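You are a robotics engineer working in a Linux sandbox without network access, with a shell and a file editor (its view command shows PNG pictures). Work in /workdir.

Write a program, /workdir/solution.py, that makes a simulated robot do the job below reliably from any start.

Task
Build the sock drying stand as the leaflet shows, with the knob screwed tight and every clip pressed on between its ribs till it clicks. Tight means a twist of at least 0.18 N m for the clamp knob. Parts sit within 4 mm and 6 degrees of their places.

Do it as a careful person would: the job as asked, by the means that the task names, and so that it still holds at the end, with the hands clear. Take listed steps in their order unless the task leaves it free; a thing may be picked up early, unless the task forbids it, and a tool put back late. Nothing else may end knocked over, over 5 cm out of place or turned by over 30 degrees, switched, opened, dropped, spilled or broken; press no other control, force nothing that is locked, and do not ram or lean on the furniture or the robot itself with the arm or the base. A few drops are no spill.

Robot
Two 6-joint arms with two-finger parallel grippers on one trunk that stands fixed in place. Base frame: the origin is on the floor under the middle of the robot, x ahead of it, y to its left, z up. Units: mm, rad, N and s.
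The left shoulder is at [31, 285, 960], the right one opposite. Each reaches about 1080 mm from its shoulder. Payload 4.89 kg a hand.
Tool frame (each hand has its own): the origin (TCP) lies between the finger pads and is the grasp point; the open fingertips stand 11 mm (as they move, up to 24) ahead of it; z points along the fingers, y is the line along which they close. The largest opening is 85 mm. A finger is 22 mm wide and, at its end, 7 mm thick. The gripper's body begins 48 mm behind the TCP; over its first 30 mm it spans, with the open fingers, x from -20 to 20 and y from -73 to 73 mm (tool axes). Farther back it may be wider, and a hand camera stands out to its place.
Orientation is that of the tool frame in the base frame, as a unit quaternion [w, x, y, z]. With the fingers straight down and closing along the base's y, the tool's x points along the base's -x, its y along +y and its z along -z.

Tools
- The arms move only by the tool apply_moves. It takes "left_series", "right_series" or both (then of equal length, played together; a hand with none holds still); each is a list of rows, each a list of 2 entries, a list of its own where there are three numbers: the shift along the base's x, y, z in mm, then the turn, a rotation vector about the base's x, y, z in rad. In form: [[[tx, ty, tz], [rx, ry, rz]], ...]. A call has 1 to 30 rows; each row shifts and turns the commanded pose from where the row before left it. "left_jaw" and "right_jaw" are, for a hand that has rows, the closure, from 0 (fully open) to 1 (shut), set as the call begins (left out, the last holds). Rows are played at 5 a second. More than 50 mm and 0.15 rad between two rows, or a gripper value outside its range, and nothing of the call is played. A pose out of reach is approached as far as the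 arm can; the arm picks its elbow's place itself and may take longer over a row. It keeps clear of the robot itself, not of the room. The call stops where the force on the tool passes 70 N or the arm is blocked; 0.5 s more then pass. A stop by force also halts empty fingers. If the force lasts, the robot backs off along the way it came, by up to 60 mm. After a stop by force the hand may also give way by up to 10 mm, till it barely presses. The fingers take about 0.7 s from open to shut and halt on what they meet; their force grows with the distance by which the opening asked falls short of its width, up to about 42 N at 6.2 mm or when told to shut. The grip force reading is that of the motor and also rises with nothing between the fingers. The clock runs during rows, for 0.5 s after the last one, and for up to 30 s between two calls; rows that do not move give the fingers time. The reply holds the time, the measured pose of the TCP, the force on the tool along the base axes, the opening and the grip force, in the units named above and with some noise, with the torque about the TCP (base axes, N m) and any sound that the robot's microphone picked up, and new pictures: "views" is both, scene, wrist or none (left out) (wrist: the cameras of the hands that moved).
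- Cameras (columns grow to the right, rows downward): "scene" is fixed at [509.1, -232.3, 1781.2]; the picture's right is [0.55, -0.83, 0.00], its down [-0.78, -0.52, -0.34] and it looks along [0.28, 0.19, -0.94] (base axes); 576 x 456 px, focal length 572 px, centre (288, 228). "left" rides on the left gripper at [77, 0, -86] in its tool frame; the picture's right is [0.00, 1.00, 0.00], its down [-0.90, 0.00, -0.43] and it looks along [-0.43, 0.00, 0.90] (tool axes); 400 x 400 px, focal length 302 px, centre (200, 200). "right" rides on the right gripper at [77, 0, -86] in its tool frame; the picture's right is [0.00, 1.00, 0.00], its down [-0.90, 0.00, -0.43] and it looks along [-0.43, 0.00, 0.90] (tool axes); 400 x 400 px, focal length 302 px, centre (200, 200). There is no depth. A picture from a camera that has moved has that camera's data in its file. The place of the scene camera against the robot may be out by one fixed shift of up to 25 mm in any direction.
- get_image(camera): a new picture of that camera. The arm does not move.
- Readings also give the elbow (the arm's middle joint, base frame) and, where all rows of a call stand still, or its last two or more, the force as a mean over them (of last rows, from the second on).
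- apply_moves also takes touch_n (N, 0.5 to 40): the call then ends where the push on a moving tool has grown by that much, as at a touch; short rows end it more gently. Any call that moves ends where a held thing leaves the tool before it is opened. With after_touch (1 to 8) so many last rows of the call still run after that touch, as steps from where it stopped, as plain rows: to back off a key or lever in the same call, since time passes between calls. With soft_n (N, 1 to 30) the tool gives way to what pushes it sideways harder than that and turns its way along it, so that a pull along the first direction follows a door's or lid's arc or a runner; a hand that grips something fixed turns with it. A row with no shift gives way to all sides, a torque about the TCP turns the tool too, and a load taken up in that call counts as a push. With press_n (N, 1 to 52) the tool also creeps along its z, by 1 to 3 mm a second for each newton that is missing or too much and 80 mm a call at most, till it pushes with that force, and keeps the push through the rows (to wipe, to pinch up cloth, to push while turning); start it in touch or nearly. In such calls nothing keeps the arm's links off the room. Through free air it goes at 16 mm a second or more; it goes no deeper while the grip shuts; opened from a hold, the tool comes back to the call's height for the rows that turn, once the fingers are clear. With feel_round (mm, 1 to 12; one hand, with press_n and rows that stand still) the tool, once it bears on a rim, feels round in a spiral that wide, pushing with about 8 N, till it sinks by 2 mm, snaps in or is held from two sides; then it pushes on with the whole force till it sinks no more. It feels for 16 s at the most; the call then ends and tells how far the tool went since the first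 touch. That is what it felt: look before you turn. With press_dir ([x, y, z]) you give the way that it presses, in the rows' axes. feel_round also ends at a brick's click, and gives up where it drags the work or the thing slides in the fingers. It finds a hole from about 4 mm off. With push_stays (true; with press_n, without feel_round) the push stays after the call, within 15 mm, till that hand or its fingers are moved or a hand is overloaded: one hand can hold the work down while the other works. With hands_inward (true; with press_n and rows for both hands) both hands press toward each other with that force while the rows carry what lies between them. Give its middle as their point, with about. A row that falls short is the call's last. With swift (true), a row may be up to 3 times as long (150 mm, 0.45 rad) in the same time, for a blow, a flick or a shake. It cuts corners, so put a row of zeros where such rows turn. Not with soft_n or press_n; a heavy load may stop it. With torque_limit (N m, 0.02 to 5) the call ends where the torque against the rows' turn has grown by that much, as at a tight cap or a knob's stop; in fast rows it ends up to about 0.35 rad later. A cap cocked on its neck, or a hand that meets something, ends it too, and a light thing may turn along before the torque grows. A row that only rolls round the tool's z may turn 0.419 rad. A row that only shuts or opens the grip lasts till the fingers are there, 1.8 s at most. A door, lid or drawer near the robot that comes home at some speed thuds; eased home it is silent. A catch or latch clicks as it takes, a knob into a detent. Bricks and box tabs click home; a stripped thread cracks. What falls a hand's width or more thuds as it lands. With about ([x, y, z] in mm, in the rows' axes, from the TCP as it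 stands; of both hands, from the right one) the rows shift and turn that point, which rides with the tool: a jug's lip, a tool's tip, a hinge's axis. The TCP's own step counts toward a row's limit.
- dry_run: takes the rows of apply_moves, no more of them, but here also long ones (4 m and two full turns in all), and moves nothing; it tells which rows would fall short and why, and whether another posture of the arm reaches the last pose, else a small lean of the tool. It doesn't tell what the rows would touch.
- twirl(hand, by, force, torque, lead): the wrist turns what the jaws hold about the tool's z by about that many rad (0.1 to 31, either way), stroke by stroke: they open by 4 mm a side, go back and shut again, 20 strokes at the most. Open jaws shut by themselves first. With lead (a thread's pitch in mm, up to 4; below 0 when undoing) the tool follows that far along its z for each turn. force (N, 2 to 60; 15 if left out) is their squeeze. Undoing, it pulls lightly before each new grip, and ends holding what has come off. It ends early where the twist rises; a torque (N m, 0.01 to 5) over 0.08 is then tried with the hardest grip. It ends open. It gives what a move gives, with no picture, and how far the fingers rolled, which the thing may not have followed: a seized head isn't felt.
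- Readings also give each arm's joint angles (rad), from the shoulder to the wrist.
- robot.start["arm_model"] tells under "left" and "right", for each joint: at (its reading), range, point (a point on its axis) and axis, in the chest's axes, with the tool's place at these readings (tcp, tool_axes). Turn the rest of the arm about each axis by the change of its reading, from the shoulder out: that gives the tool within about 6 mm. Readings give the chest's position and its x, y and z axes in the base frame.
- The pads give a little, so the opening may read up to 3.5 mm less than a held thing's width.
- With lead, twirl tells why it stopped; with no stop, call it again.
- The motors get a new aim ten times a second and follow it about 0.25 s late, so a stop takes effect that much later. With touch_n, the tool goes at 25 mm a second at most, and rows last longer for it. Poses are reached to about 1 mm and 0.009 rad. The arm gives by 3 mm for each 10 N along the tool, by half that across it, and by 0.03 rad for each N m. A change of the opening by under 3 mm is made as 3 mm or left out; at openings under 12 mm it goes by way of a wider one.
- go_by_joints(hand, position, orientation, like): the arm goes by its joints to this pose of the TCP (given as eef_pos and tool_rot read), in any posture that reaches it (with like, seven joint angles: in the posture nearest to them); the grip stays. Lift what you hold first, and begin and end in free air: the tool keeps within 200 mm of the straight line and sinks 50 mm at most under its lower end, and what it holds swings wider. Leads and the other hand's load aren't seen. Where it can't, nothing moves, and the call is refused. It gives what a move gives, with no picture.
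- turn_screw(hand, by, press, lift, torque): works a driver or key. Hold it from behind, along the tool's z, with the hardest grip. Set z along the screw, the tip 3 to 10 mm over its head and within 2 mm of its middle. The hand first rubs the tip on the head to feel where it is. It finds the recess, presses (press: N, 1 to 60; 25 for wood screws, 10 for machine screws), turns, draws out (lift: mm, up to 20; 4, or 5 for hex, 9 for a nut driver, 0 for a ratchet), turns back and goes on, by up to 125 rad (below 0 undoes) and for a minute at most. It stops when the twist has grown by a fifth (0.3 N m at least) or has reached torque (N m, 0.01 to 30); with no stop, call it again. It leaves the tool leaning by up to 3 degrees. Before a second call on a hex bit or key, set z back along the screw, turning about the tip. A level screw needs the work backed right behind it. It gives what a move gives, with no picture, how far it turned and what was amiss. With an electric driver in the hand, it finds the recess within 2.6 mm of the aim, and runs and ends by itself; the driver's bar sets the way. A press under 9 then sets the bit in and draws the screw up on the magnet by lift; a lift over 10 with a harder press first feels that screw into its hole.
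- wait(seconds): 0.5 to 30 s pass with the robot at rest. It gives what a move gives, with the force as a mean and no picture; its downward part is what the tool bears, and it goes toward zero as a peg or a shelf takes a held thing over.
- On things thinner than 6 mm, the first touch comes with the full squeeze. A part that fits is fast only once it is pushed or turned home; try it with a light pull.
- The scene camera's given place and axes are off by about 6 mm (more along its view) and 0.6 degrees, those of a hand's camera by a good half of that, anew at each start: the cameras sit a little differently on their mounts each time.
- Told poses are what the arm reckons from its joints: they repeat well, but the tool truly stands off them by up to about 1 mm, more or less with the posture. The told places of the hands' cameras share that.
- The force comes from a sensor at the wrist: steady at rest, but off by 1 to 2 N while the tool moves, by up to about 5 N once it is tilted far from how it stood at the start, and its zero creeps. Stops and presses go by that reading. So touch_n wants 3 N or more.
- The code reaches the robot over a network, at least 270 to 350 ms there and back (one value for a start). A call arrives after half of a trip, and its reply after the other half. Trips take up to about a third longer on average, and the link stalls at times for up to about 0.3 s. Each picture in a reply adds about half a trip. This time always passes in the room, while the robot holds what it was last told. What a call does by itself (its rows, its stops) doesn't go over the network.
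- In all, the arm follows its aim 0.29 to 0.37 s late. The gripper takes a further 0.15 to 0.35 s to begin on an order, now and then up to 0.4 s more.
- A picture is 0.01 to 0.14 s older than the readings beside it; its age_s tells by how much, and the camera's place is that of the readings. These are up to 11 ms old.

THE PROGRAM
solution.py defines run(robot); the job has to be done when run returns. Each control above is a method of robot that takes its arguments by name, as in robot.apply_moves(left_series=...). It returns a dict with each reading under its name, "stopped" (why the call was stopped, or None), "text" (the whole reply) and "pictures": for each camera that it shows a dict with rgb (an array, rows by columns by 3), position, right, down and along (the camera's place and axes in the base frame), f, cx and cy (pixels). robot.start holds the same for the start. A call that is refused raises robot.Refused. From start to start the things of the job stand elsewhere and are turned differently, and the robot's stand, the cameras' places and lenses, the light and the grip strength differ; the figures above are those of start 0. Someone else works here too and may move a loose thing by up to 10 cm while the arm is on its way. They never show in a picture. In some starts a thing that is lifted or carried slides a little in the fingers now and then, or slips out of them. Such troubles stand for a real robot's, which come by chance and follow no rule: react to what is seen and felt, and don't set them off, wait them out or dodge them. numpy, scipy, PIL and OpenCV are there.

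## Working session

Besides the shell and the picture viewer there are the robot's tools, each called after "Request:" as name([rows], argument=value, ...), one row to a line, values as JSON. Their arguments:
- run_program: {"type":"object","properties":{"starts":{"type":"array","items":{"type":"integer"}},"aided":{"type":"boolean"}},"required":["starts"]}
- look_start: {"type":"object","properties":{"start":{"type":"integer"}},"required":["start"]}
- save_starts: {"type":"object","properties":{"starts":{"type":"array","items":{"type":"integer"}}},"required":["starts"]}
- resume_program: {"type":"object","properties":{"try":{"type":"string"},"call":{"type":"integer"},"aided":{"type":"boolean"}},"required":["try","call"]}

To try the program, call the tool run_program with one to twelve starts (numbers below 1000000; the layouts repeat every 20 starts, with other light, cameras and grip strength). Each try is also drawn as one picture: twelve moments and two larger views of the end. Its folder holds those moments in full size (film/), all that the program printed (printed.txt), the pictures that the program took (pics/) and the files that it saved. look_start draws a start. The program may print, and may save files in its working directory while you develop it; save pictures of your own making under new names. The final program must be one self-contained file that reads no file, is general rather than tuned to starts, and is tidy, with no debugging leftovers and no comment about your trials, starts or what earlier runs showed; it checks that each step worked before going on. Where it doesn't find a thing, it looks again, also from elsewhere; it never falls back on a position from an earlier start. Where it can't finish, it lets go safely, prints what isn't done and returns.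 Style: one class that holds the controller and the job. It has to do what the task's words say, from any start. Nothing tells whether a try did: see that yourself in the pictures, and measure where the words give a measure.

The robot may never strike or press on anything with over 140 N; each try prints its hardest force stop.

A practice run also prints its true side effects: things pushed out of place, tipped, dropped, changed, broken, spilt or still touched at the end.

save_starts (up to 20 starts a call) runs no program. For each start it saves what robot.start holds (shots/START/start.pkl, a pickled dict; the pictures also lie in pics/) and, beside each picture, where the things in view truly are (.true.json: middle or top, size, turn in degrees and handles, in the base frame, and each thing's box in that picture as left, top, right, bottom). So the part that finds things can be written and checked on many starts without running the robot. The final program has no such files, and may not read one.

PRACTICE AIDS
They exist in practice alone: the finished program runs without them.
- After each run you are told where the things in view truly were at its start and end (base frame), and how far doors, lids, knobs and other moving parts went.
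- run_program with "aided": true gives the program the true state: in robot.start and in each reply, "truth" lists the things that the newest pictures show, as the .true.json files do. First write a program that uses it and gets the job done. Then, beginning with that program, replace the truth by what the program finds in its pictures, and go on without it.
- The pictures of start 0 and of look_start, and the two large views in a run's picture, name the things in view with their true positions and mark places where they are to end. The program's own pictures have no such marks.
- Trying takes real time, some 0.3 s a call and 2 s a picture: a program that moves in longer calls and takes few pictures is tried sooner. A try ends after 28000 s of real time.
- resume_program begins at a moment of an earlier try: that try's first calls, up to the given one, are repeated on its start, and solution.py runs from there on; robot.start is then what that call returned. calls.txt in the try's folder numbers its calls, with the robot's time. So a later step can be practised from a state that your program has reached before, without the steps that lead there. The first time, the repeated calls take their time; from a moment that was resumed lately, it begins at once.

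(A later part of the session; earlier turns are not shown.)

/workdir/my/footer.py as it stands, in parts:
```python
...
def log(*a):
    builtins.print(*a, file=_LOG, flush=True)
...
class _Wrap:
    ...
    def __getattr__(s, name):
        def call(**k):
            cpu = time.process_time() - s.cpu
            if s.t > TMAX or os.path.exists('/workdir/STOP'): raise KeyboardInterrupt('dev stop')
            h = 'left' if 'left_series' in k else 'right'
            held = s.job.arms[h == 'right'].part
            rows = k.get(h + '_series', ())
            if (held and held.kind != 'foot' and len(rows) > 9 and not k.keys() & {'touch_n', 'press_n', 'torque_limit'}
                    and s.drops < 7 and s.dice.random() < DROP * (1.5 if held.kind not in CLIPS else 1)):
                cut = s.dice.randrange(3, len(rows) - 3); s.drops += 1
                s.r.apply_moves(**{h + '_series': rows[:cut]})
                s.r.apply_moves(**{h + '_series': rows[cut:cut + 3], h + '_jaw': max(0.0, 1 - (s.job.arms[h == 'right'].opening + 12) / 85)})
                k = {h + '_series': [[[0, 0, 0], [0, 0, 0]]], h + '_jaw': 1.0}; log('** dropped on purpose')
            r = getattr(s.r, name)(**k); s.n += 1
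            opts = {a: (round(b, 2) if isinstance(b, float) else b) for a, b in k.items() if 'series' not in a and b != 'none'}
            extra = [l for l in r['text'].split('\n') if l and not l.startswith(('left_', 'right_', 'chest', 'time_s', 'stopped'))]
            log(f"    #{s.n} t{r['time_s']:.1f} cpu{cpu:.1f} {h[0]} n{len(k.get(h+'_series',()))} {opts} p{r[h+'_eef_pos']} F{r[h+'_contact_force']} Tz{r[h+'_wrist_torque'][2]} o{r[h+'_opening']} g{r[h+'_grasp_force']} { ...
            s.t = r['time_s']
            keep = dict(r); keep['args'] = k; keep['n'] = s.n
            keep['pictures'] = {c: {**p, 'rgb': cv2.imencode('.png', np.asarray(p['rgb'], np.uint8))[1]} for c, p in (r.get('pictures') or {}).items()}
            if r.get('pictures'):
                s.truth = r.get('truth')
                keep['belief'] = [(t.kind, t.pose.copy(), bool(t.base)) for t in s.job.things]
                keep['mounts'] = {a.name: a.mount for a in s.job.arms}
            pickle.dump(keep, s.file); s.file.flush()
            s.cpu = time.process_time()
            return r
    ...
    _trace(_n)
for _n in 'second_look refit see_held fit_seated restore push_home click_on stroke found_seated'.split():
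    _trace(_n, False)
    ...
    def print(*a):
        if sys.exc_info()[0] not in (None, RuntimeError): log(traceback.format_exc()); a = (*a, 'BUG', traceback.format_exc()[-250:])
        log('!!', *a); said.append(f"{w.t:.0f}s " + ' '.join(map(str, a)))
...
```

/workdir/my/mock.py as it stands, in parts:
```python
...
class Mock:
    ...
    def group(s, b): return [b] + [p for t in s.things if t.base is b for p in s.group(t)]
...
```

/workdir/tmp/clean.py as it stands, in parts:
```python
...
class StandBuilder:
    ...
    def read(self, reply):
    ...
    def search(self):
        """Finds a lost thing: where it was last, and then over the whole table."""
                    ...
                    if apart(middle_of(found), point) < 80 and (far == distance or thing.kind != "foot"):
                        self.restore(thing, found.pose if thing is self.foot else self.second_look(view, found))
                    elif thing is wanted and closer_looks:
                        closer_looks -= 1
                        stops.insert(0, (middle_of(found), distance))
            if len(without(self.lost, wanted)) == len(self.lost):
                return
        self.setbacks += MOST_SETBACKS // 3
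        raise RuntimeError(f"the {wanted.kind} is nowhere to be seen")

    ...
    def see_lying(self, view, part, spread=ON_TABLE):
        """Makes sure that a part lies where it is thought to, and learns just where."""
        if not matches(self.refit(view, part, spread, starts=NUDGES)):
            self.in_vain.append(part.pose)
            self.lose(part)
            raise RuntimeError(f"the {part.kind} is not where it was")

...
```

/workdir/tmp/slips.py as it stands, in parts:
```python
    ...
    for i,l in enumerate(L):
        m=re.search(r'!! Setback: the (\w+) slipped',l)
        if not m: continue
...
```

Request:
run_program(starts=[320,321,322,323,324,325,326,327,329,333,335,337], aided=true)

```text
start 320: the program ran to its end; ended at 239 s after 70 calls; force stops 0; side effects: none; picture: runs/017_start320/film.png
truly, at the start (base frame, mm): stand foot middle [884.0, -57.0, 762.0], turned -145.0 degrees; square pole middle [690.0, 296.0, 753.0], turned 89.0 degrees; arm hub middle [685.0, -123.0, 752.0], turned 87.0 degrees; stand arm middle [799.0, 325.0, 762.0], turned -94.0 degrees; stand arm middle [799.0, 145.0, 746.0], turned 54.0 degrees; stand arm middle [1078.0, 207.0, 746.0], turned 80.0 degrees; stand arm middle [998.0, 355.0, 749.0], turned 81.0 degrees; clamp knob middle [674.0, -350.0, 751.0], turned 107.0 degrees; blue sock clip middle [851.0, -239.0, 766.0], turned -65.0 degrees; blue sock clip middle [747.0, -287.0, 766.0], turned -81.0 degrees; blue sock clip middle [752.0, -365.0, 766.0], turned -68.0 degrees; blue sock clip middle [750.0, -435.0, 748.0], turned -6.0 degrees; yellow sock clip middle [922.0, -276.0, 766.0], turned -92.0 degrees; yellow sock clip middle [956.0, -235.0, 766.0], turned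 -107.0 degrees; yellow sock clip middle [975.0, -344.0, 766.0], turned -67.0 degrees; yellow sock clip middle [925.0, -413.0, 748.0], turned -178.0 degrees
truly, at the end (base frame, mm): stand foot middle [884.0, -57.0, 762.0], turned -145.0 degrees; square pole middle [690.0, 296.0, 753.0], turned 89.0 degrees; arm hub middle [818.0, -282.0, 752.0], turned 67.0 degrees; stand arm middle [799.0, 325.0, 762.0], turned -94.0 degrees; stand arm middle [799.0, 145.0, 746.0], turned 54.0 degrees; stand arm middle [1078.0, 207.0, 746.0], turned 80.0 degrees; stand arm middle [998.0, 355.0, 749.0], turned 81.0 degrees; clamp knob middle [674.0, -350.0, 751.0], turned 107.0 degrees; blue sock clip middle [851.0, -239.0, 766.0], turned -65.0 degrees; blue sock clip middle [747.0, -287.0, 766.0], turned -81.0 degrees; blue sock clip middle [752.0, -365.0, 766.0], turned -68.0 degrees; blue sock clip middle [750.0, -435.0, 748.0], turned -6.0 degrees; yellow sock clip middle [922.0, -276.0, 766.0], turned -92.0 degrees; yellow sock clip middle [956.0, -235.0, 766.0], turned -107.0 degrees; yellow sock clip middle [975.0, -344.0, 766.0], turned -67.0 degrees; yellow sock clip middle [925.0, -413.0, 748.0], turned -178.0 degrees
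6 setbacks; 1 drops; 239s Not done: 1 x pole, 1 x hub, 4 x arm, 1 x knob, 4 x blue, 4 x yellow, the knob is not tight. calls 68 cpu 18

start 321: the program ran to its end; ended at 882 s after 293 calls; force stops 0; side effects: none; picture: runs/017_start321/film.png
truly, at the start (base frame, mm): stand foot middle [818.0, -15.0, 762.0], turned 49.0 degrees; square pole middle [672.0, 286.0, 753.0], turned 102.0 degrees; arm hub middle [674.0, -211.0, 752.0], turned -136.0 degrees; stand arm middle [1094.0, 392.0, 746.0], turned -113.0 degrees; stand arm middle [844.0, 317.0, 762.0], turned -94.0 degrees; stand arm middle [738.0, 200.0, 746.0], turned -91.0 degrees; stand arm middle [878.0, 221.0, 746.0], turned 13.0 degrees; clamp knob middle [702.0, -377.0, 751.0], turned 156.0 degrees; blue sock clip middle [823.0, -214.0, 766.0], turned -76.0 degrees; blue sock clip middle [798.0, -296.0, 748.0], turned 114.0 degrees; blue sock clip middle [851.0, -410.0, 766.0], turned -75.0 degrees; blue sock clip middle [850.0, -450.0, 766.0], turned -93.0 degrees; yellow sock clip middle [936.0, -203.0, 766.0], turned -116.0 degrees; yellow sock clip middle [959.0, -293.0, 766.0], turned -94.0 degrees; yellow sock clip middle [867.0, -356.0, 766.0], turned -90.0 degrees; yellow sock clip middle [973.0, -475.0, 766.0], turned -111.0 degrees
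truly, at the end (base frame, mm): stand foot middle [719.0, -46.0, 762.0], turned 77.0 degrees; square pole middle [719.0, -45.0, 867.0], turned 167.0 degrees; arm hub middle [719.0, -45.0, 942.0], turned -104.0 degrees; stand arm middle [640.0, -24.0, 952.0], turned 165.0 degrees; stand arm middle [700.0, -125.0, 952.0], turned -103.0 degrees; stand arm middle [799.0, -65.0, 952.0], turned -13.0 degrees; stand arm middle [738.0, 34.0, 952.0], turned 77.0 degrees; clamp knob middle [719.0, -45.0, 979.0], turned -160.0 degrees; blue sock clip middle [736.0, 25.0, 947.0], turned -103.0 degrees; blue sock clip middle [702.0, -115.0, 946.0], turned 77.0 degrees; blue sock clip middle [789.0, -63.0, 946.0], turned -14.0 degrees; blue sock clip middle [650.0, -27.0, 947.0], turned -15.0 degrees; yellow sock clip middle [748.0, 80.0, 947.0], turned -103.0 degrees; yellow sock clip middle [689.0, -170.0, 946.0], turned 77.0 degrees; yellow sock clip middle [596.0, -12.0, 946.0], turned -15.0 degrees; yellow sock clip middle [844.0, -76.0, 946.0], turned 166.0 degrees
5 setbacks; 5 drops; 882s The stand is built. calls 283 cpu 37

start 322: the program ran to its end; ended at 1041 s after 319 calls; force stops 0; side effects: none; picture: runs/017_start322/film.png
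truly, at the start (base frame, mm): stand foot middle [707.0, 79.0, 762.0], turned 70.0 degrees; square pole middle [639.0, 330.0, 753.0], turned 93.0 degrees; arm hub middle [753.0, -93.0, 752.0], turned 43.0 degrees; stand arm middle [901.0, 378.0, 762.0], turned -85.0 degrees; stand arm middle [779.0, 423.0, 746.0], turned -62.0 degrees; stand arm middle [794.0, 287.0, 746.0], turned 16.0 degrees; stand arm middle [914.0, 176.0, 746.0], turned -179.0 degrees; clamp knob middle [694.0, -198.0, 751.0], turned -97.0 degrees; blue sock clip middle [794.0, -187.0, 766.0], turned -112.0 degrees; blue sock clip middle [837.0, -112.0, 766.0], turned -83.0 degrees; blue sock clip middle [799.0, -253.0, 748.0], turned -78.0 degrees; blue sock clip middle [759.0, -367.0, 766.0], turned -64.0 degrees; yellow sock clip middle [918.0, -172.0, 766.0], turned -70.0 degrees; yellow sock clip middle [931.0, -242.0, 766.0], turned -108.0 degrees; yellow sock clip middle [998.0, -240.0, 766.0], turned -122.0 degrees; yellow sock clip middle [952.0, -326.0, 748.0], turned 137.0 degrees
truly, at the end (base frame, mm): stand foot middle [714.0, 0.0, 762.0], turned 78.0 degrees; square pole middle [713.0, 0.0, 867.0], turned 77.0 degrees; arm hub middle [713.0, 0.0, 942.0], turned 76.0 degrees; stand arm middle [694.0, -79.0, 952.0], turned -103.0 degrees; stand arm middle [732.0, 79.0, 952.0], turned 77.0 degrees; stand arm middle [793.0, -20.0, 952.0], turned -14.0 degrees; stand arm middle [634.0, 20.0, 952.0], turned 166.0 degrees; clamp knob middle [713.0, 0.0, 979.0], turned -24.0 degrees; blue sock clip middle [696.0, -70.0, 946.0], turned 77.0 degrees; blue sock clip middle [784.0, -18.0, 947.0], turned -15.0 degrees; blue sock clip middle [730.0, 70.0, 946.0], turned -103.0 degrees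; blue sock clip middle [644.0, 18.0, 946.0], turned -15.0 degrees; yellow sock clip middle [589.0, 31.0, 946.0], turned -14.0 degrees; yellow sock clip middle [838.0, -31.0, 947.0], turned 166.0 degrees; yellow sock clip middle [684.0, -124.0, 946.0], turned -104.0 degrees; yellow sock clip middle [743.0, 124.0, 946.0], turned -103.0 degrees
5 setbacks; 4 drops; 1040s The stand is built. calls 311 cpu 48

start 323: the program ran to its end; ended at 1126 s after 340 calls; force stops 0; side effects: none; picture: runs/017_start323/film.png
truly, at the start (base frame, mm): stand foot middle [851.0, 27.0, 762.0], turned 155.0 degrees; square pole middle [704.0, 412.0, 753.0], turned 98.0 degrees; arm hub middle [852.0, -454.0, 752.0], turned -72.0 degrees; stand arm middle [827.0, 431.0, 762.0], turned -92.0 degrees; stand arm middle [872.0, 430.0, 762.0], turned -92.0 degrees; stand arm middle [973.0, 301.0, 746.0], turned -88.0 degrees; stand arm middle [836.0, 276.0, 746.0], turned 89.0 degrees; clamp knob middle [719.0, -204.0, 751.0], turned -78.0 degrees; blue sock clip middle [814.0, -179.0, 766.0], turned -114.0 degrees; blue sock clip middle [843.0, -232.0, 766.0], turned -123.0 degrees; blue sock clip middle [813.0, -282.0, 766.0], turned -110.0 degrees; blue sock clip middle [908.0, -284.0, 766.0], turned -86.0 degrees; yellow sock clip middle [892.0, -160.0, 766.0], turned -118.0 degrees; yellow sock clip middle [970.0, -216.0, 748.0], turned 112.0 degrees; yellow sock clip middle [1027.0, -306.0, 766.0], turned -56.0 degrees; yellow sock clip middle [913.0, -349.0, 766.0], turned -122.0 degrees
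truly, at the end (base frame, mm): stand foot middle [760.0, -3.0, 762.0], turned 167.0 degrees; square pole middle [760.0, -3.0, 867.0], turned -13.0 degrees; arm hub middle [760.0, -3.0, 942.0], turned 76.0 degrees; stand arm middle [779.0, 77.0, 952.0], turned 77.0 degrees; stand arm middle [740.0, -82.0, 952.0], turned -104.0 degrees; stand arm middle [839.0, -23.0, 952.0], turned -15.0 degrees; stand arm middle [680.0, 17.0, 952.0], turned 166.0 degrees; clamp knob middle [760.0, -3.0, 979.0], turned -173.0 degrees; blue sock clip middle [742.0, -72.0, 946.0], turned 77.0 degrees; blue sock clip middle [776.0, 68.0, 947.0], turned -103.0 degrees; blue sock clip middle [829.0, -21.0, 946.0], turned -15.0 degrees; blue sock clip middle [689.0, 15.0, 946.0], turned -14.0 degrees; yellow sock clip middle [789.0, 122.0, 947.0], turned -103.0 degrees; yellow sock clip middle [883.0, -35.0, 946.0], turned -14.0 degrees; yellow sock clip middle [635.0, 28.0, 946.0], turned -14.0 degrees; yellow sock clip middle [729.0, -127.0, 946.0], turned -104.0 degrees
9 setbacks; 7 drops; 1126s The stand is built. calls 326 cpu 53

start 324: the program ran to its end; ended at 998 s after 309 calls; force stops 0; side effects: none; picture: runs/017_start324/film.png
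truly, at the start (base frame, mm): stand foot middle [849.0, 9.0, 762.0], turned -6.0 degrees; square pole middle [713.0, 384.0, 753.0], turned 92.0 degrees; arm hub middle [719.0, -377.0, 752.0], turned 47.0 degrees; stand arm middle [653.0, 408.0, 746.0], turned -95.0 degrees; stand arm middle [819.0, 421.0, 762.0], turned -92.0 degrees; stand arm middle [881.0, 196.0, 746.0], turned 163.0 degrees; stand arm middle [1103.0, 346.0, 746.0], turned -100.0 degrees; clamp knob middle [730.0, -180.0, 751.0], turned 154.0 degrees; blue sock clip middle [850.0, -153.0, 748.0], turned 39.0 degrees; blue sock clip middle [808.0, -241.0, 748.0], turned -174.0 degrees; blue sock clip middle [816.0, -294.0, 766.0], turned -95.0 degrees; blue sock clip middle [911.0, -307.0, 766.0], turned -85.0 degrees; yellow sock clip middle [938.0, -140.0, 766.0], turned -117.0 degrees; yellow sock clip middle [947.0, -227.0, 748.0], turned 18.0 degrees; yellow sock clip middle [995.0, -331.0, 748.0], turned 125.0 degrees; yellow sock clip middle [888.0, -390.0, 766.0], turned -75.0 degrees
truly, at the end (base frame, mm): stand foot middle [721.0, -46.0, 762.0], turned -13.0 degrees; square pole middle [721.0, -46.0, 868.0], turned 167.0 degrees; arm hub middle [721.0, -46.0, 942.0], turned 76.0 degrees; stand arm middle [741.0, 33.0, 952.0], turned 76.0 degrees; stand arm middle [702.0, -126.0, 952.0], turned -103.0 degrees; stand arm middle [801.0, -66.0, 953.0], turned -14.0 degrees; stand arm middle [642.0, -25.0, 952.0], turned 165.0 degrees; clamp knob middle [721.0, -46.0, 979.0], turned 109.0 degrees; blue sock clip middle [705.0, -116.0, 946.0], turned -104.0 degrees; blue sock clip middle [739.0, 24.0, 946.0], turned 77.0 degrees; blue sock clip middle [791.0, -63.0, 947.0], turned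 -14.0 degrees; blue sock clip middle [652.0, -28.0, 946.0], turned -14.0 degrees; yellow sock clip middle [752.0, 78.0, 946.0], turned -104.0 degrees; yellow sock clip middle [846.0, -77.0, 947.0], turned -13.0 degrees; yellow sock clip middle [692.0, -171.0, 946.0], turned -103.0 degrees
5 setbacks; 3 drops; 998s The stand is built. calls 303 cpu 39

start 325: the program ran to its end; ended at 917 s after 270 calls; force stops 0; side effects: sock knob on the floor; picture: runs/017_start325/film.png
truly, at the start (base frame, mm): stand foot middle [820.0, -38.0, 762.0], turned 180.0 degrees; square pole middle [691.0, 315.0, 753.0], turned 86.0 degrees; arm hub middle [696.0, -306.0, 752.0], turned 121.0 degrees; stand arm middle [629.0, 255.0, 746.0], turned 91.0 degrees; stand arm middle [866.0, 329.0, 762.0], turned -102.0 degrees; stand arm middle [780.0, 172.0, 746.0], turned -64.0 degrees; stand arm middle [963.0, 164.0, 746.0], turned -174.0 degrees; clamp knob middle [703.0, -440.0, 751.0], turned -116.0 degrees; blue sock clip middle [825.0, -182.0, 766.0], turned -103.0 degrees; blue sock clip middle [810.0, -325.0, 748.0], turned -156.0 degrees; blue sock clip middle [919.0, -349.0, 766.0], turned -82.0 degrees; blue sock clip middle [808.0, -469.0, 766.0], turned -66.0 degrees; yellow sock clip middle [940.0, -280.0, 766.0], turned -125.0 degrees; yellow sock clip middle [1005.0, -288.0, 766.0], turned -108.0 degrees; yellow sock clip middle [957.0, -412.0, 766.0], turned -108.0 degrees; yellow sock clip middle [804.0, -407.0, 766.0], turned -121.0 degrees
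truly, at the end (base frame, mm): stand foot middle [723.0, -46.0, 762.0], turned 167.0 degrees; square pole middle [723.0, -47.0, 868.0], turned 167.0 degrees; arm hub middle [723.0, -47.0, 942.0], turned 167.0 degrees; stand arm middle [803.0, -66.0, 950.0], turned -13.0 degrees; stand arm middle [703.0, -126.0, 950.0], turned -103.0 degrees; stand arm middle [643.0, -28.0, 950.0], turned 167.0 degrees; stand arm middle [742.0, 33.0, 950.0], turned 77.0 degrees; clamp knob middle [415.0, -664.0, 11.0], turned -30.0 degrees; blue sock clip middle [825.0, -182.0, 766.0], turned -103.0 degrees; blue sock clip middle [810.0, -325.0, 748.0], turned -156.0 degrees; blue sock clip middle [919.0, -349.0, 766.0], turned -82.0 degrees; blue sock clip middle [808.0, -469.0, 766.0], turned -66.0 degrees; yellow sock clip middle [940.0, -280.0, 766.0], turned -125.0 degrees; yellow sock clip middle [1005.0, -288.0, 766.0], turned -108.0 degrees; yellow sock clip middle [957.0, -412.0, 766.0], turned -108.0 degrees; yellow sock clip middle [807.0, -407.0, 766.0], turned -121.0 degrees
13 setbacks; 7 drops; 917s Not done: 1 x knob, 4 x blue, 4 x yellow, the knob is not tight. calls 256 cpu 50

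start 326: the program ran to its end; ended at 1191 s after 371 calls; force stops 0; side effects: none; picture: runs/017_start326/film.png
truly, at the start (base frame, mm): stand foot middle [742.0, 38.0, 762.0], turned -24.0 degrees; square pole middle [700.0, 381.0, 753.0], turned 90.0 degrees; arm hub middle [936.0, -94.0, 752.0], turned -163.0 degrees; stand arm middle [647.0, 335.0, 746.0], turned -96.0 degrees; stand arm middle [917.0, 277.0, 746.0], turned -93.0 degrees; stand arm middle [855.0, 390.0, 762.0], turned -77.0 degrees; stand arm middle [899.0, 400.0, 762.0], turned -77.0 degrees; clamp knob middle [756.0, -268.0, 751.0], turned -71.0 degrees; blue sock clip middle [781.0, -164.0, 766.0], turned -89.0 degrees; blue sock clip middle [855.0, -220.0, 766.0], turned -96.0 degrees; blue sock clip middle [842.0, -283.0, 748.0], turned 150.0 degrees; blue sock clip middle [805.0, -402.0, 748.0], turned 49.0 degrees; yellow sock clip middle [935.0, -160.0, 766.0], turned -99.0 degrees; yellow sock clip middle [950.0, -234.0, 748.0], turned -161.0 degrees; yellow sock clip middle [918.0, -309.0, 766.0], turned -86.0 degrees; yellow sock clip middle [1040.0, -358.0, 766.0], turned -125.0 degrees
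truly, at the end (base frame, mm): stand foot middle [716.0, -62.0, 762.0], turned -13.0 degrees; square pole middle [716.0, -62.0, 867.0], turned -103.0 degrees; arm hub middle [716.0, -62.0, 942.0], turned 166.0 degrees; stand arm middle [735.0, 17.0, 952.0], turned 77.0 degrees; stand arm middle [637.0, -43.0, 952.0], turned 167.0 degrees; stand arm middle [795.0, -82.0, 952.0], turned -14.0 degrees; stand arm middle [697.0, -142.0, 952.0], turned -103.0 degrees; clamp knob middle [716.0, -62.0, 979.0], turned 24.0 degrees; blue sock clip middle [786.0, -79.0, 946.0], turned -14.0 degrees; blue sock clip middle [646.0, -45.0, 946.0], turned -13.0 degrees; blue sock clip middle [732.0, 8.0, 946.0], turned 77.0 degrees; blue sock clip middle [699.0, -133.0, 947.0], turned 78.0 degrees; yellow sock clip middle [745.0, 62.0, 946.0], turned -103.0 degrees; yellow sock clip middle [840.0, -93.0, 946.0], turned 166.0 degrees; yellow sock clip middle [687.0, -187.0, 947.0], turned -103.0 degrees; yellow sock clip middle [592.0, -33.0, 946.0], turned -13.0 degrees
10 setbacks; 3 drops; 1191s The stand is built. calls 365 cpu 64

start 327: the program ran to its end; ended at 837 s after 239 calls; force stops 0; side effects: sock arm on the floor; picture: runs/017_start327/film.png
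truly, at the start (base frame, mm): stand foot middle [876.0, 112.0, 762.0], turned -166.0 degrees; square pole middle [649.0, 337.0, 753.0], turned 81.0 degrees; arm hub middle [687.0, -407.0, 752.0], turned 76.0 degrees; stand arm middle [783.0, 293.0, 746.0], turned 38.0 degrees; stand arm middle [816.0, 434.0, 762.0], turned -102.0 degrees; stand arm middle [1033.0, 247.0, 746.0], turned 75.0 degrees; stand arm middle [904.0, 415.0, 762.0], turned -102.0 degrees; clamp knob middle [763.0, -249.0, 751.0], turned -118.0 degrees; blue sock clip middle [759.0, -174.0, 766.0], turned -122.0 degrees; blue sock clip middle [841.0, -236.0, 766.0], turned -99.0 degrees; blue sock clip middle [751.0, -323.0, 766.0], turned -68.0 degrees; blue sock clip middle [821.0, -332.0, 766.0], turned -67.0 degrees; yellow sock clip middle [855.0, -140.0, 748.0], turned 111.0 degrees; yellow sock clip middle [920.0, -200.0, 766.0], turned -85.0 degrees; yellow sock clip middle [979.0, -238.0, 766.0], turned -82.0 degrees; yellow sock clip middle [1001.0, -359.0, 766.0], turned -84.0 degrees
truly, at the end (base frame, mm): stand foot middle [716.0, -42.0, 762.0], turned 167.0 degrees; square pole middle [717.0, -42.0, 868.0], turned 77.0 degrees; arm hub middle [718.0, -42.0, 942.0], turned 77.0 degrees; stand arm middle [798.0, -60.0, 947.0], turned -13.0 degrees; stand arm middle [700.0, -122.0, 950.0], turned -103.0 degrees; stand arm middle [238.0, 143.0, 6.0], turned -50.0 degrees; stand arm middle [736.0, 38.0, 950.0], turned 77.0 degrees; clamp knob middle [763.0, -249.0, 751.0], turned -118.0 degrees; blue sock clip middle [759.0, -174.0, 766.0], turned -122.0 degrees; blue sock clip middle [841.0, -236.0, 766.0], turned -99.0 degrees; blue sock clip middle [751.0, -323.0, 766.0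], turned -68.0 degrees; blue sock clip middle [821.0, -332.0, 766.0], turned -67.0 degrees; yellow sock clip middle [871.0, -413.0, 748.0], turned 101.0 degrees; yellow sock clip middle [920.0, -200.0, 766.0], turned -85.0 degrees; yellow sock clip middle [979.0, -238.0, 766.0], turned -82.0 degrees; yellow sock clip middle [1001.0, -359.0, 766.0], turned -84.0 degrees
10 setbacks; 4 drops; 837s Not done: 1 x arm, 1 x knob, 4 x blue, 4 x yellow, the knob is not tight. calls 231 cpu 75

start 329: the program ran to its end; ended at 386 s after 104 calls; force stops 0; side effects: none; picture: runs/017_start329/film.png
truly, at the start (base frame, mm): stand foot middle [902.0, 94.0, 762.0], turned 179.0 degrees; square pole middle [736.0, 171.0, 753.0], turned 34.0 degrees; arm hub middle [723.0, 21.0, 752.0], turned 39.0 degrees; stand arm middle [716.0, 362.0, 746.0], turned -19.0 degrees; stand arm middle [712.0, 580.0, 746.0], turned 10.0 degrees; stand arm middle [889.0, 317.0, 746.0], turned 63.0 degrees; stand arm middle [940.0, 352.0, 746.0], turned 73.0 degrees; clamp knob middle [746.0, -160.0, 751.0], turned -92.0 degrees; blue sock clip middle [804.0, -67.0, 748.0], turned 177.0 degrees; blue sock clip middle [835.0, -127.0, 766.0], turned -90.0 degrees; blue sock clip middle [823.0, -192.0, 748.0], turned -92.0 degrees; blue sock clip middle [745.0, -273.0, 766.0], turned -96.0 degrees; yellow sock clip middle [929.0, -36.0, 766.0], turned -71.0 degrees; yellow sock clip middle [974.0, -115.0, 748.0], turned -13.0 degrees; yellow sock clip middle [959.0, -194.0, 766.0], turned -85.0 degrees; yellow sock clip middle [924.0, -279.0, 766.0], turned -108.0 degrees
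truly, at the end (base frame, mm): stand foot middle [902.0, 94.0, 762.0], turned 179.0 degrees; square pole middle [805.0, 318.0, 753.0], turned 23.0 degrees; arm hub middle [859.0, 297.0, 765.0], turned 54.0 degrees; stand arm middle [716.0, 362.0, 746.0], turned -19.0 degrees; stand arm middle [712.0, 580.0, 746.0], turned 10.0 degrees; stand arm middle [918.0, 375.0, 746.0], turned 66.0 degrees; stand arm middle [940.0, 352.0, 746.0], turned 73.0 degrees; clamp knob middle [746.0, -160.0, 751.0], turned -92.0 degrees; blue sock clip middle [804.0, -67.0, 748.0], turned 177.0 degrees; blue sock clip middle [1007.0, 2.0, 763.0], turned 35.0 degrees; blue sock clip middle [1058.0, -252.0, 748.0], turned -83.0 degrees; blue sock clip middle [745.0, -273.0, 766.0], turned -96.0 degrees; yellow sock clip middle [789.0, 244.0, 766.0], turned -90.0 degrees; yellow sock clip middle [974.0, -115.0, 748.0], turned -13.0 degrees; yellow sock clip middle [959.0, -194.0, 766.0], turned -85.0 degrees; yellow sock clip middle [924.0, -279.0, 766.0], turned -108.0 degrees
6 setbacks; 3 drops; 386s Not done: 1 x pole, 1 x hub, 4 x arm, 1 x knob, 4 x blue, 4 x yellow, the knob is not tight. calls 98 cpu 38

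start 333: the program ran to its end; ended at 891 s after 281 calls; force stops 0; side effects: none; picture: runs/017_start333/film.png
truly, at the start (base frame, mm): stand foot middle [821.0, 80.0, 762.0], turned 61.0 degrees; square pole middle [645.0, 308.0, 753.0], turned 84.0 degrees; arm hub middle [763.0, -92.0, 752.0], turned 67.0 degrees; stand arm middle [763.0, 494.0, 746.0], turned -81.0 degrees; stand arm middle [819.0, 325.0, 762.0], turned -90.0 degrees; stand arm middle [864.0, 325.0, 762.0], turned -90.0 degrees; stand arm middle [1018.0, 336.0, 746.0], turned 89.0 degrees; clamp knob middle [726.0, -272.0, 751.0], turned 131.0 degrees; blue sock clip middle [893.0, -87.0, 748.0], turned 65.0 degrees; blue sock clip middle [852.0, -225.0, 766.0], turned -73.0 degrees; blue sock clip middle [846.0, -299.0, 748.0], turned -122.0 degrees; blue sock clip middle [800.0, -396.0, 766.0], turned -69.0 degrees; yellow sock clip middle [922.0, -181.0, 766.0], turned -117.0 degrees; yellow sock clip middle [942.0, -246.0, 766.0], turned -96.0 degrees; yellow sock clip middle [1031.0, -276.0, 766.0], turned -85.0 degrees; yellow sock clip middle [976.0, -368.0, 748.0], turned 7.0 degrees
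truly, at the end (base frame, mm): stand foot middle [719.0, -52.0, 762.0], turned 77.0 degrees; square pole middle [718.0, -52.0, 867.0], turned 167.0 degrees; arm hub middle [719.0, -52.0, 942.0], turned 76.0 degrees; stand arm middle [737.0, 28.0, 952.0], turned 78.0 degrees; stand arm middle [699.0, -132.0, 952.0], turned -103.0 degrees; stand arm middle [798.0, -71.0, 952.0], turned -13.0 degrees; stand arm middle [639.0, -33.0, 952.0], turned 166.0 degrees; clamp knob middle [718.0, -52.0, 979.0], turned -161.0 degrees; blue sock clip middle [649.0, -35.0, 946.0], turned 167.0 degrees; blue sock clip middle [735.0, 18.0, 947.0], turned -103.0 degrees; blue sock clip middle [788.0, -69.0, 946.0], turned 166.0 degrees; blue sock clip middle [702.0, -122.0, 946.0], turned -103.0 degrees; yellow sock clip middle [689.0, -177.0, 946.0], turned -104.0 degrees; yellow sock clip middle [747.0, 73.0, 947.0], turned -103.0 degrees; yellow sock clip middle [843.0, -82.0, 946.0], turned 166.0 degrees; yellow sock clip middle [594.0, -22.0, 946.0], turned -14.0 degrees
3 setbacks; 1 drops; 890s The stand is built. calls 279 cpu 37

start 335: the program ran to its end; ended at 774 s after 217 calls; force stops 0; side effects: sock arm on the floor; picture: runs/017_start335/film.png
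truly, at the start (base frame, mm): stand foot middle [857.0, -79.0, 762.0], turned -102.0 degrees; square pole middle [680.0, 261.0, 753.0], turned 95.0 degrees; arm hub middle [1017.0, -300.0, 752.0], turned -90.0 degrees; stand arm middle [844.0, 167.0, 746.0], turned -76.0 degrees; stand arm middle [847.0, 324.0, 762.0], turned -84.0 degrees; stand arm middle [891.0, 328.0, 762.0], turned -84.0 degrees; stand arm middle [961.0, 158.0, 746.0], turned 69.0 degrees; clamp knob middle [702.0, -413.0, 751.0], turned -166.0 degrees; blue sock clip middle [844.0, -218.0, 766.0], turned -91.0 degrees; blue sock clip middle [757.0, -271.0, 748.0], turned 149.0 degrees; blue sock clip middle [793.0, -346.0, 766.0], turned -90.0 degrees; blue sock clip middle [812.0, -460.0, 748.0], turned 74.0 degrees; yellow sock clip middle [946.0, -234.0, 766.0], turned -84.0 degrees; yellow sock clip middle [918.0, -275.0, 766.0], turned -105.0 degrees; yellow sock clip middle [911.0, -339.0, 748.0], turned 64.0 degrees; yellow sock clip middle [903.0, -461.0, 748.0], turned 71.0 degrees
truly, at the end (base frame, mm): stand foot middle [733.0, -62.0, 762.0], turned -103.0 degrees; square pole middle [733.0, -62.0, 867.0], turned 167.0 degrees; arm hub middle [733.0, -62.0, 942.0], turned -103.0 degrees; stand arm middle [751.0, 18.0, 950.0], turned 77.0 degrees; stand arm middle [714.0, -142.0, 950.0], turned -103.0 degrees; stand arm middle [275.0, 86.0, 6.0], turned -145.0 degrees; stand arm middle [959.0, 160.0, 746.0], turned 69.0 degrees; clamp knob middle [702.0, -413.0, 751.0], turned -166.0 degrees; blue sock clip middle [844.0, -218.0, 766.0], turned -91.0 degrees; blue sock clip middle [757.0, -271.0, 748.0], turned 149.0 degrees; blue sock clip middle [793.0, -346.0, 766.0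], turned -90.0 degrees; blue sock clip middle [812.0, -460.0, 748.0], turned 74.0 degrees; yellow sock clip middle [946.0, -234.0, 766.0], turned -84.0 degrees; yellow sock clip middle [918.0, -275.0, 766.0], turned -105.0 degrees; yellow sock clip middle [911.0, -339.0, 748.0], turned 64.0 degrees; yellow sock clip middle [903.0, -461.0, 748.0], turned 71.0 degrees
20 setbacks; 3 drops; 774s Not done: 2 x arm, 1 x knob, 4 x blue, 4 x yellow, the knob is not tight. calls 211 cpu 54

start 337: the program ran to its end; ended at 1122 s after 350 calls; force stops 0; side effects: none; picture: runs/017_start337/film.png
truly, at the start (base frame, mm): stand foot middle [884.0, 171.0, 762.0], turned 23.0 degrees; square pole middle [651.0, 491.0, 753.0], turned 96.0 degrees; arm hub middle [722.0, 124.0, 752.0], turned -88.0 degrees; stand arm middle [777.0, 481.0, 762.0], turned -52.0 degrees; stand arm middle [827.0, 359.0, 746.0], turned -163.0 degrees; stand arm middle [848.0, 536.0, 762.0], turned -52.0 degrees; stand arm middle [884.0, 563.0, 762.0], turned -52.0 degrees; clamp knob middle [762.0, -114.0, 751.0], turned -4.0 degrees; blue sock clip middle [818.0, -51.0, 766.0], turned -89.0 degrees; blue sock clip middle [715.0, -33.0, 766.0], turned -63.0 degrees; blue sock clip middle [734.0, -190.0, 748.0], turned -58.0 degrees; blue sock clip middle [782.0, -254.0, 766.0], turned -71.0 degrees; yellow sock clip middle [881.0, -27.0, 766.0], turned -111.0 degrees; yellow sock clip middle [957.0, -24.0, 766.0], turned -107.0 degrees; yellow sock clip middle [932.0, -131.0, 748.0], turned -171.0 degrees; yellow sock clip middle [1021.0, -144.0, 766.0], turned -66.0 degrees
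truly, at the end (base frame, mm): stand foot middle [712.0, -31.0, 762.0], turned -13.0 degrees; arm hub middle [712.0, -32.0, 942.0], turned -104.0 degrees; stand arm middle [692.0, -111.0, 952.0], turned -104.0 degrees; stand arm middle [632.0, -13.0, 952.0], turned 167.0 degrees; stand arm middle [731.0, 48.0, 952.0], turned 77.0 degrees; stand arm middle [791.0, -52.0, 952.0], turned -14.0 degrees; clamp knob middle [712.0, -32.0, 979.0], turned -68.0 degrees; blue sock clip middle [782.0, -50.0, 946.0], turned 166.0 degrees; blue sock clip middle [642.0, -15.0, 947.0], turned -13.0 degrees; blue sock clip middle [695.0, -101.0, 946.0], turned -104.0 degrees; blue sock clip middle [729.0, 38.0, 946.0], turned -104.0 degrees; yellow sock clip middle [681.0, -156.0, 946.0], turned -104.0 degrees; yellow sock clip middle [742.0, 93.0, 946.0], turned -103.0 degrees; yellow sock clip middle [587.0, -2.0, 947.0], turned 167.0 degrees; yellow sock clip middle [836.0, -63.0, 946.0], turned -14.0 degrees; wooden batten middle [829.0, 524.0, 752.0], turned -52.0 degrees
2 setbacks; 2 drops; 1121s The stand is built. calls 346 cpu 67
```

```bash
cd /workdir; cat > my/drops.py <<'E'
"""drops.py RUN: where parts fell from and where they were found"""
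import re,glob,sys
for f in sorted(glob.glob(f'/workdir/runs/{sys.argv[1]}_*/log.txt')):
    L=open(f).read().split('\n'); last=None
    for i,l in enumerate(L):
        m=re.match(r'\s+#(\d+) t([\d.]+).* p(\[[^\]]*\])',l)
        if m: last=m
        m=re.match(r'!! Setback: the (\w+) slipped',l)
        if m:
            forced=any('on purpose' in x for x in L[i-3:i])
            seat=next((x for x in L[i:i+4] if 'found_seated' in x),'')
            at=re.search(r'@(\[[^\]]*\])',seat)
            res=''
            for k,x in enumerate(L[i+1:]):
                if x.startswith('!!'): res='=> '+x[12:50]; break
                if x.startswith('  restore '+m.group(1)):
                    res=x[10:].replace(' -> None','').replace(', ',',').replace('.0',''); break
            looks=sum("'views'" in x for x in L[i+1:i+1+k])
            print(f.split('/')[-2][-3:],'#'+last.group(1),'F' if forced else 'N',m.group(1),(at.group(1) if at else last.group(3)).replace(', ',',').replace('.0',''),'looks',looks,res)
E
python3 my/drops.py 017 | cut -c1-150; for s in 320 322 323 324 325 326 327 329 333 335; do echo "== $s $(grep -n '^!!' runs/017_start$s/log.txt | grep -v 'slipped' | sed 's/!! Setback: the//; s/is not where it was/NW/; s/is nowhere to be seen/NOWHERE/' | tr '\n' ' ' | cut -c1-420)"; done
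```

```text
320 #36 F hub [839,-329,812] looks 14 => the hub is nowhere to be seen.
321 #41 F arm [853,260,883] looks 2 arm@[873,327,783] err[-1.9,0.4,5.3] yaw-112/-112 tilt14/20
321 #56 F arm [739,185,840] looks 2 arm@[778,199,746] err[-0.1,-1.3,0] yaw15/15 tilt90/90
321 #255 F yellow [769,-186,971] looks 3 yellow@[889,-151,748] err[-0.5,1.3,0] yaw117/-149 tilt90/90
321 #262 F yellow [862,-218,823] looks 2 yellow@[897,-211,748] err[-1,1.1,0] yaw-150/163 tilt90/90
321 #268 F yellow [870,-279,823] looks 2 yellow@[954,-288,748] err[-0.9,1.4,-0] yaw22/-123 tilt90/90
322 #12 F hub [829,456,812] looks 4 hub@[850,371,740] err[1,-0.6,-0] yaw5/95 tilt0/0
322 #28 F pole [776,78,823] looks 2 pole@[781,99,753] err[0.7,-2.5,-0] yaw-93/151 tilt90/90
322 #74 F arm [756,249,976] looks 3 arm@[759,313,746] err[1.6,-1.5,0] yaw-114/-114 tilt90/90
322 #133 F knob [756,-120,950] looks 2 knob@[821,-159,762] err[2.2,-1.2,-0] yaw-2/1 tilt180/180
323 #20 F pole [837,161,828] looks 2 pole@[896,170,751] err[0.9,-0.7,0.3] yaw79/-11 tilt86/86
323 #40 F hub [868,-229,909] looks 3 hub@[795,-343,769] err[1.2,1.4,-0] yaw166/-14 tilt90/90
323 #74 F arm [826,419,865] looks 2 arm@[830,442,783] err[0.2,0.5,-0.3] yaw-84/-84 tilt14/14
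323 #107 F arm [718,335,975] looks 2 arm@[772,316,746] err[0.2,-1.5,0] yaw-144/-144 tilt90/90
323 #113 F arm [835,302,838] looks 2 arm@[759,324,746] err[0.4,-1,0] yaw-145/-146 tilt90/90
323 #119 F arm [788,349,922] looks 2 arm@[789,372,746] err[0.6,-0,0] yaw-54/-54 tilt90/90
323 #141 F knob [829,-118,964] looks 3 knob@[906,-241,762] err[0.1,0.4,0] yaw1/154 tilt180/180
323 #274 N yellow [960,-193,842] looks 2 yellow@[952,-192,748] err[1,1.2,-0] yaw7/111 tilt90/90
323 #280 N yellow [871,-211,820] looks 2 yellow@[872,-223,748] err[2.5,0.5,0] yaw-104/-46 tilt90/90
324 #67 F arm [692,239,871] looks 2 arm@[705,234,746] err[2.1,1,0] yaw-43/-43 tilt90/90
324 #120 F arm [797,99,964] looks 3 arm@[832,113,746] err[-0.6,2.1,0] yaw25/25 tilt90/90
324 #224 F blue [778,-268,821] looks 2 blue@[844,-249,748] err[0.8,-0.9,0] yaw9/103 tilt90/90
324 #270 N yellow [962,-242,862] looks 2 yellow@[897,-207,748] err[-1.2,0,0] yaw-9/-118 tilt90/90
325 #21 F pole [710.2,-43.2,892.3] looks 4 pole@[774,-53,768] err[0.9,1,-0.1] yaw152/-28 tilt95/95
325 #38 F pole [706.6,-42.5,892.2] looks 4 pole@[768,-48,768] err[1.1,-0.6,-0.1] yaw152/-28 tilt95/95
325 #104 N arm [881,346,852] looks 2 arm@[884,394,770] err[-0.7,2,0] yaw-102/-102 tilt90/90
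325 #111 F arm [846,241,836] looks 2 arm@[846,255,746] err[-0,-1.6,0] yaw138/138 tilt90/90
325 #118 F arm [696,246,848] looks 2 arm@[706,239,746] err[0.6,1.2,0] yaw-82/-82 tilt90/90
325 #159 F arm [906,236,829] looks 2 arm@[850,214,757] err[1.8,1.2,0.5] yaw-70/-70 tilt180/180
325 #165 F arm [851,228,923] looks 2 arm@[839,160,746] err[0.4,-2.6,0] yaw125/126 tilt90/90
325 #179 N arm [754,116,961] looks 2 arm@[760,148,746] err[-3.3,-1.9,0] yaw19/19 tilt90/90
325 #186 N arm [738,162,838] looks 2 arm@[758,147,746] err[-1.1,-2.2,0] yaw34/34 tilt90/90
325 #226 F knob [789,-322,916] looks 13 => the knob is nowhere to be seen.
326 #20 F pole [780,91,828] looks 11 pole@[913,168,753] err[18.5,95.6,-0] yaw47/-126 tilt90/90
326 #187 F knob [794,-130,974] looks 2 knob@[770,-197,740] err[1.2,-0.1,-0] yaw-1/39 tilt0/0
326 #283 F blue [748,-89,1010] looks 2 blue@[801,-5,775] err[0.7,51.2,-172] yaw-32/-13 tilt90/0
327 #20 N pole [786,46,850] looks 3 pole@[826,60,753] err[1.4,1.6,-0] yaw173/27 tilt90/90
327 #63 F arm [834,103,960] looks 2 arm@[843,140,746] err[0.8,2.7,0] yaw-61/-61 tilt90/90
327 #78 N arm [748,227,823] looks 2 arm@[740,243,746] err[0.3,2,0] yaw67/67 tilt90/90
327 #101 F arm [818,274,819] looks 2 arm@[814,210,746] err[-1.4,-2.1,0] yaw155/155 tilt90/90
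327 #116 F arm [782.3,-26.3,1024.9] looks 4 arm@[803,130,760] err[0.5,2.2,0.1] yaw-54/-54 tilt9/9
327 #142 F arm [663.2,-28.8,1032.9] looks 17 => the arm is nowhere to be seen.
329 #12 F hub [789,230,812] looks 3 hub@[776,152,740] err[10.6,-0.4,-24] yaw53/50 tilt0/6
329 #27 F blue [834,-236,847] looks 3 blue@[1058,-226,748] err[2.6,-0.1,0] yaw17/-83 tilt90/90
329 #42 F pole [688,422,829] looks 2 pole@[745,417,753] err[-0.6,-0.4,-0] yaw117/23 tilt90/90
333 #12 F hub [777,146,814] looks 3 hub@[784,67,752] err[-0.1,-0.4,-0] yaw64/64 tilt0/0
335 #28 F pole [805,-40,853] looks 3 pole@[859,-35,753] err[-1.4,1.9,-0] yaw27/76 tilt90/90
335 #36 F pole [877,-64,917] looks 3 pole@[929,-11,753] err[-0.6,0.5,-0] yaw41/-166 tilt90/90
335 #65 F hub [761,-72,1001] looks 3 hub@[831,-110,740] err[0.4,-3.4,-6] yaw73/-109 tilt0/13
335 #133 N arm [876,361,848] looks 2 arm@[886,266,778] err[0.6,0.8,17.5] yaw87/-92 tilt180/0
337 #82 F pole [796,247,820] looks 2 pole@[816,281,756] err[-1.1,-0.9,0.1] yaw79/-11 tilt87/87
337 #139 F arm [757,-62,1023] looks 2 arm@[746,-55,766] err[-0.3,-2.1,-0.6] yaw-93/-93 tilt90/87
== 320 15: hub NW. 26: hub NW. 48: hub NOWHERE. 87: hub NOWHERE. 109: hub NOWHERE. 111:!! Not done: 1 x pole, 1 x hub, 4 x arm, 1 x knob, 4 x blue, 4 x yellow, the knob is not tight. 
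== 322 645: fingers did not get the yellow. 699:!! The stand is built. 
== 323 762:!! The stand is built. 
== 324 66: hub NW. 676:!! The stand is built. 
== 325 99: pole NW. 475: knob NOWHERE. 495: knob NOWHERE. 497:!! Not done: 1 x knob, 4 x blue, 4 x yellow, the knob is not tight. 
== 326 62: pole NW. 78: pole NW. 88: pole NW. 101: pole NW. 284: arm NW. 317: arm did not stay in its seat. 590: blue NW. 801:!! The stand is built. 
== 327 332: arm NOWHERE. 380: arm NW. 404: arm NOWHERE. 429: arm NOWHERE. 431:!! Not done: 1 x arm, 1 x knob, 4 x blue, 4 x yellow, the knob is not tight. 
== 329 116: hub NOWHERE. 141: hub NOWHERE. 166: hub NOWHERE. 168:!! Not done: 1 x pole, 1 x hub, 4 x arm, 1 x knob, 4 x blue, 4 x yellow, the knob is not tight. 
== 333 35: fingers did not get the hub. 58: foot NW. 634:!! The stand is built. 
== 335 130: hub NW. 140: hub NW. 150: hub NW. 160: hub NW. 172: hub NW. 182: hub NW. 192: hub NW. 202: hub NW. 213: hub NW. 223: hub NW. 233: hub NW. 243: hub NW. 253: hub NW. 389: arm did not stay in its seat. 421: arm NOWHERE. 453: arm NOWHERE. 455:!! Not done: 2 x arm, 1 x knob, 4 x blue, 4 x yellow, the knob is not tight. 
```

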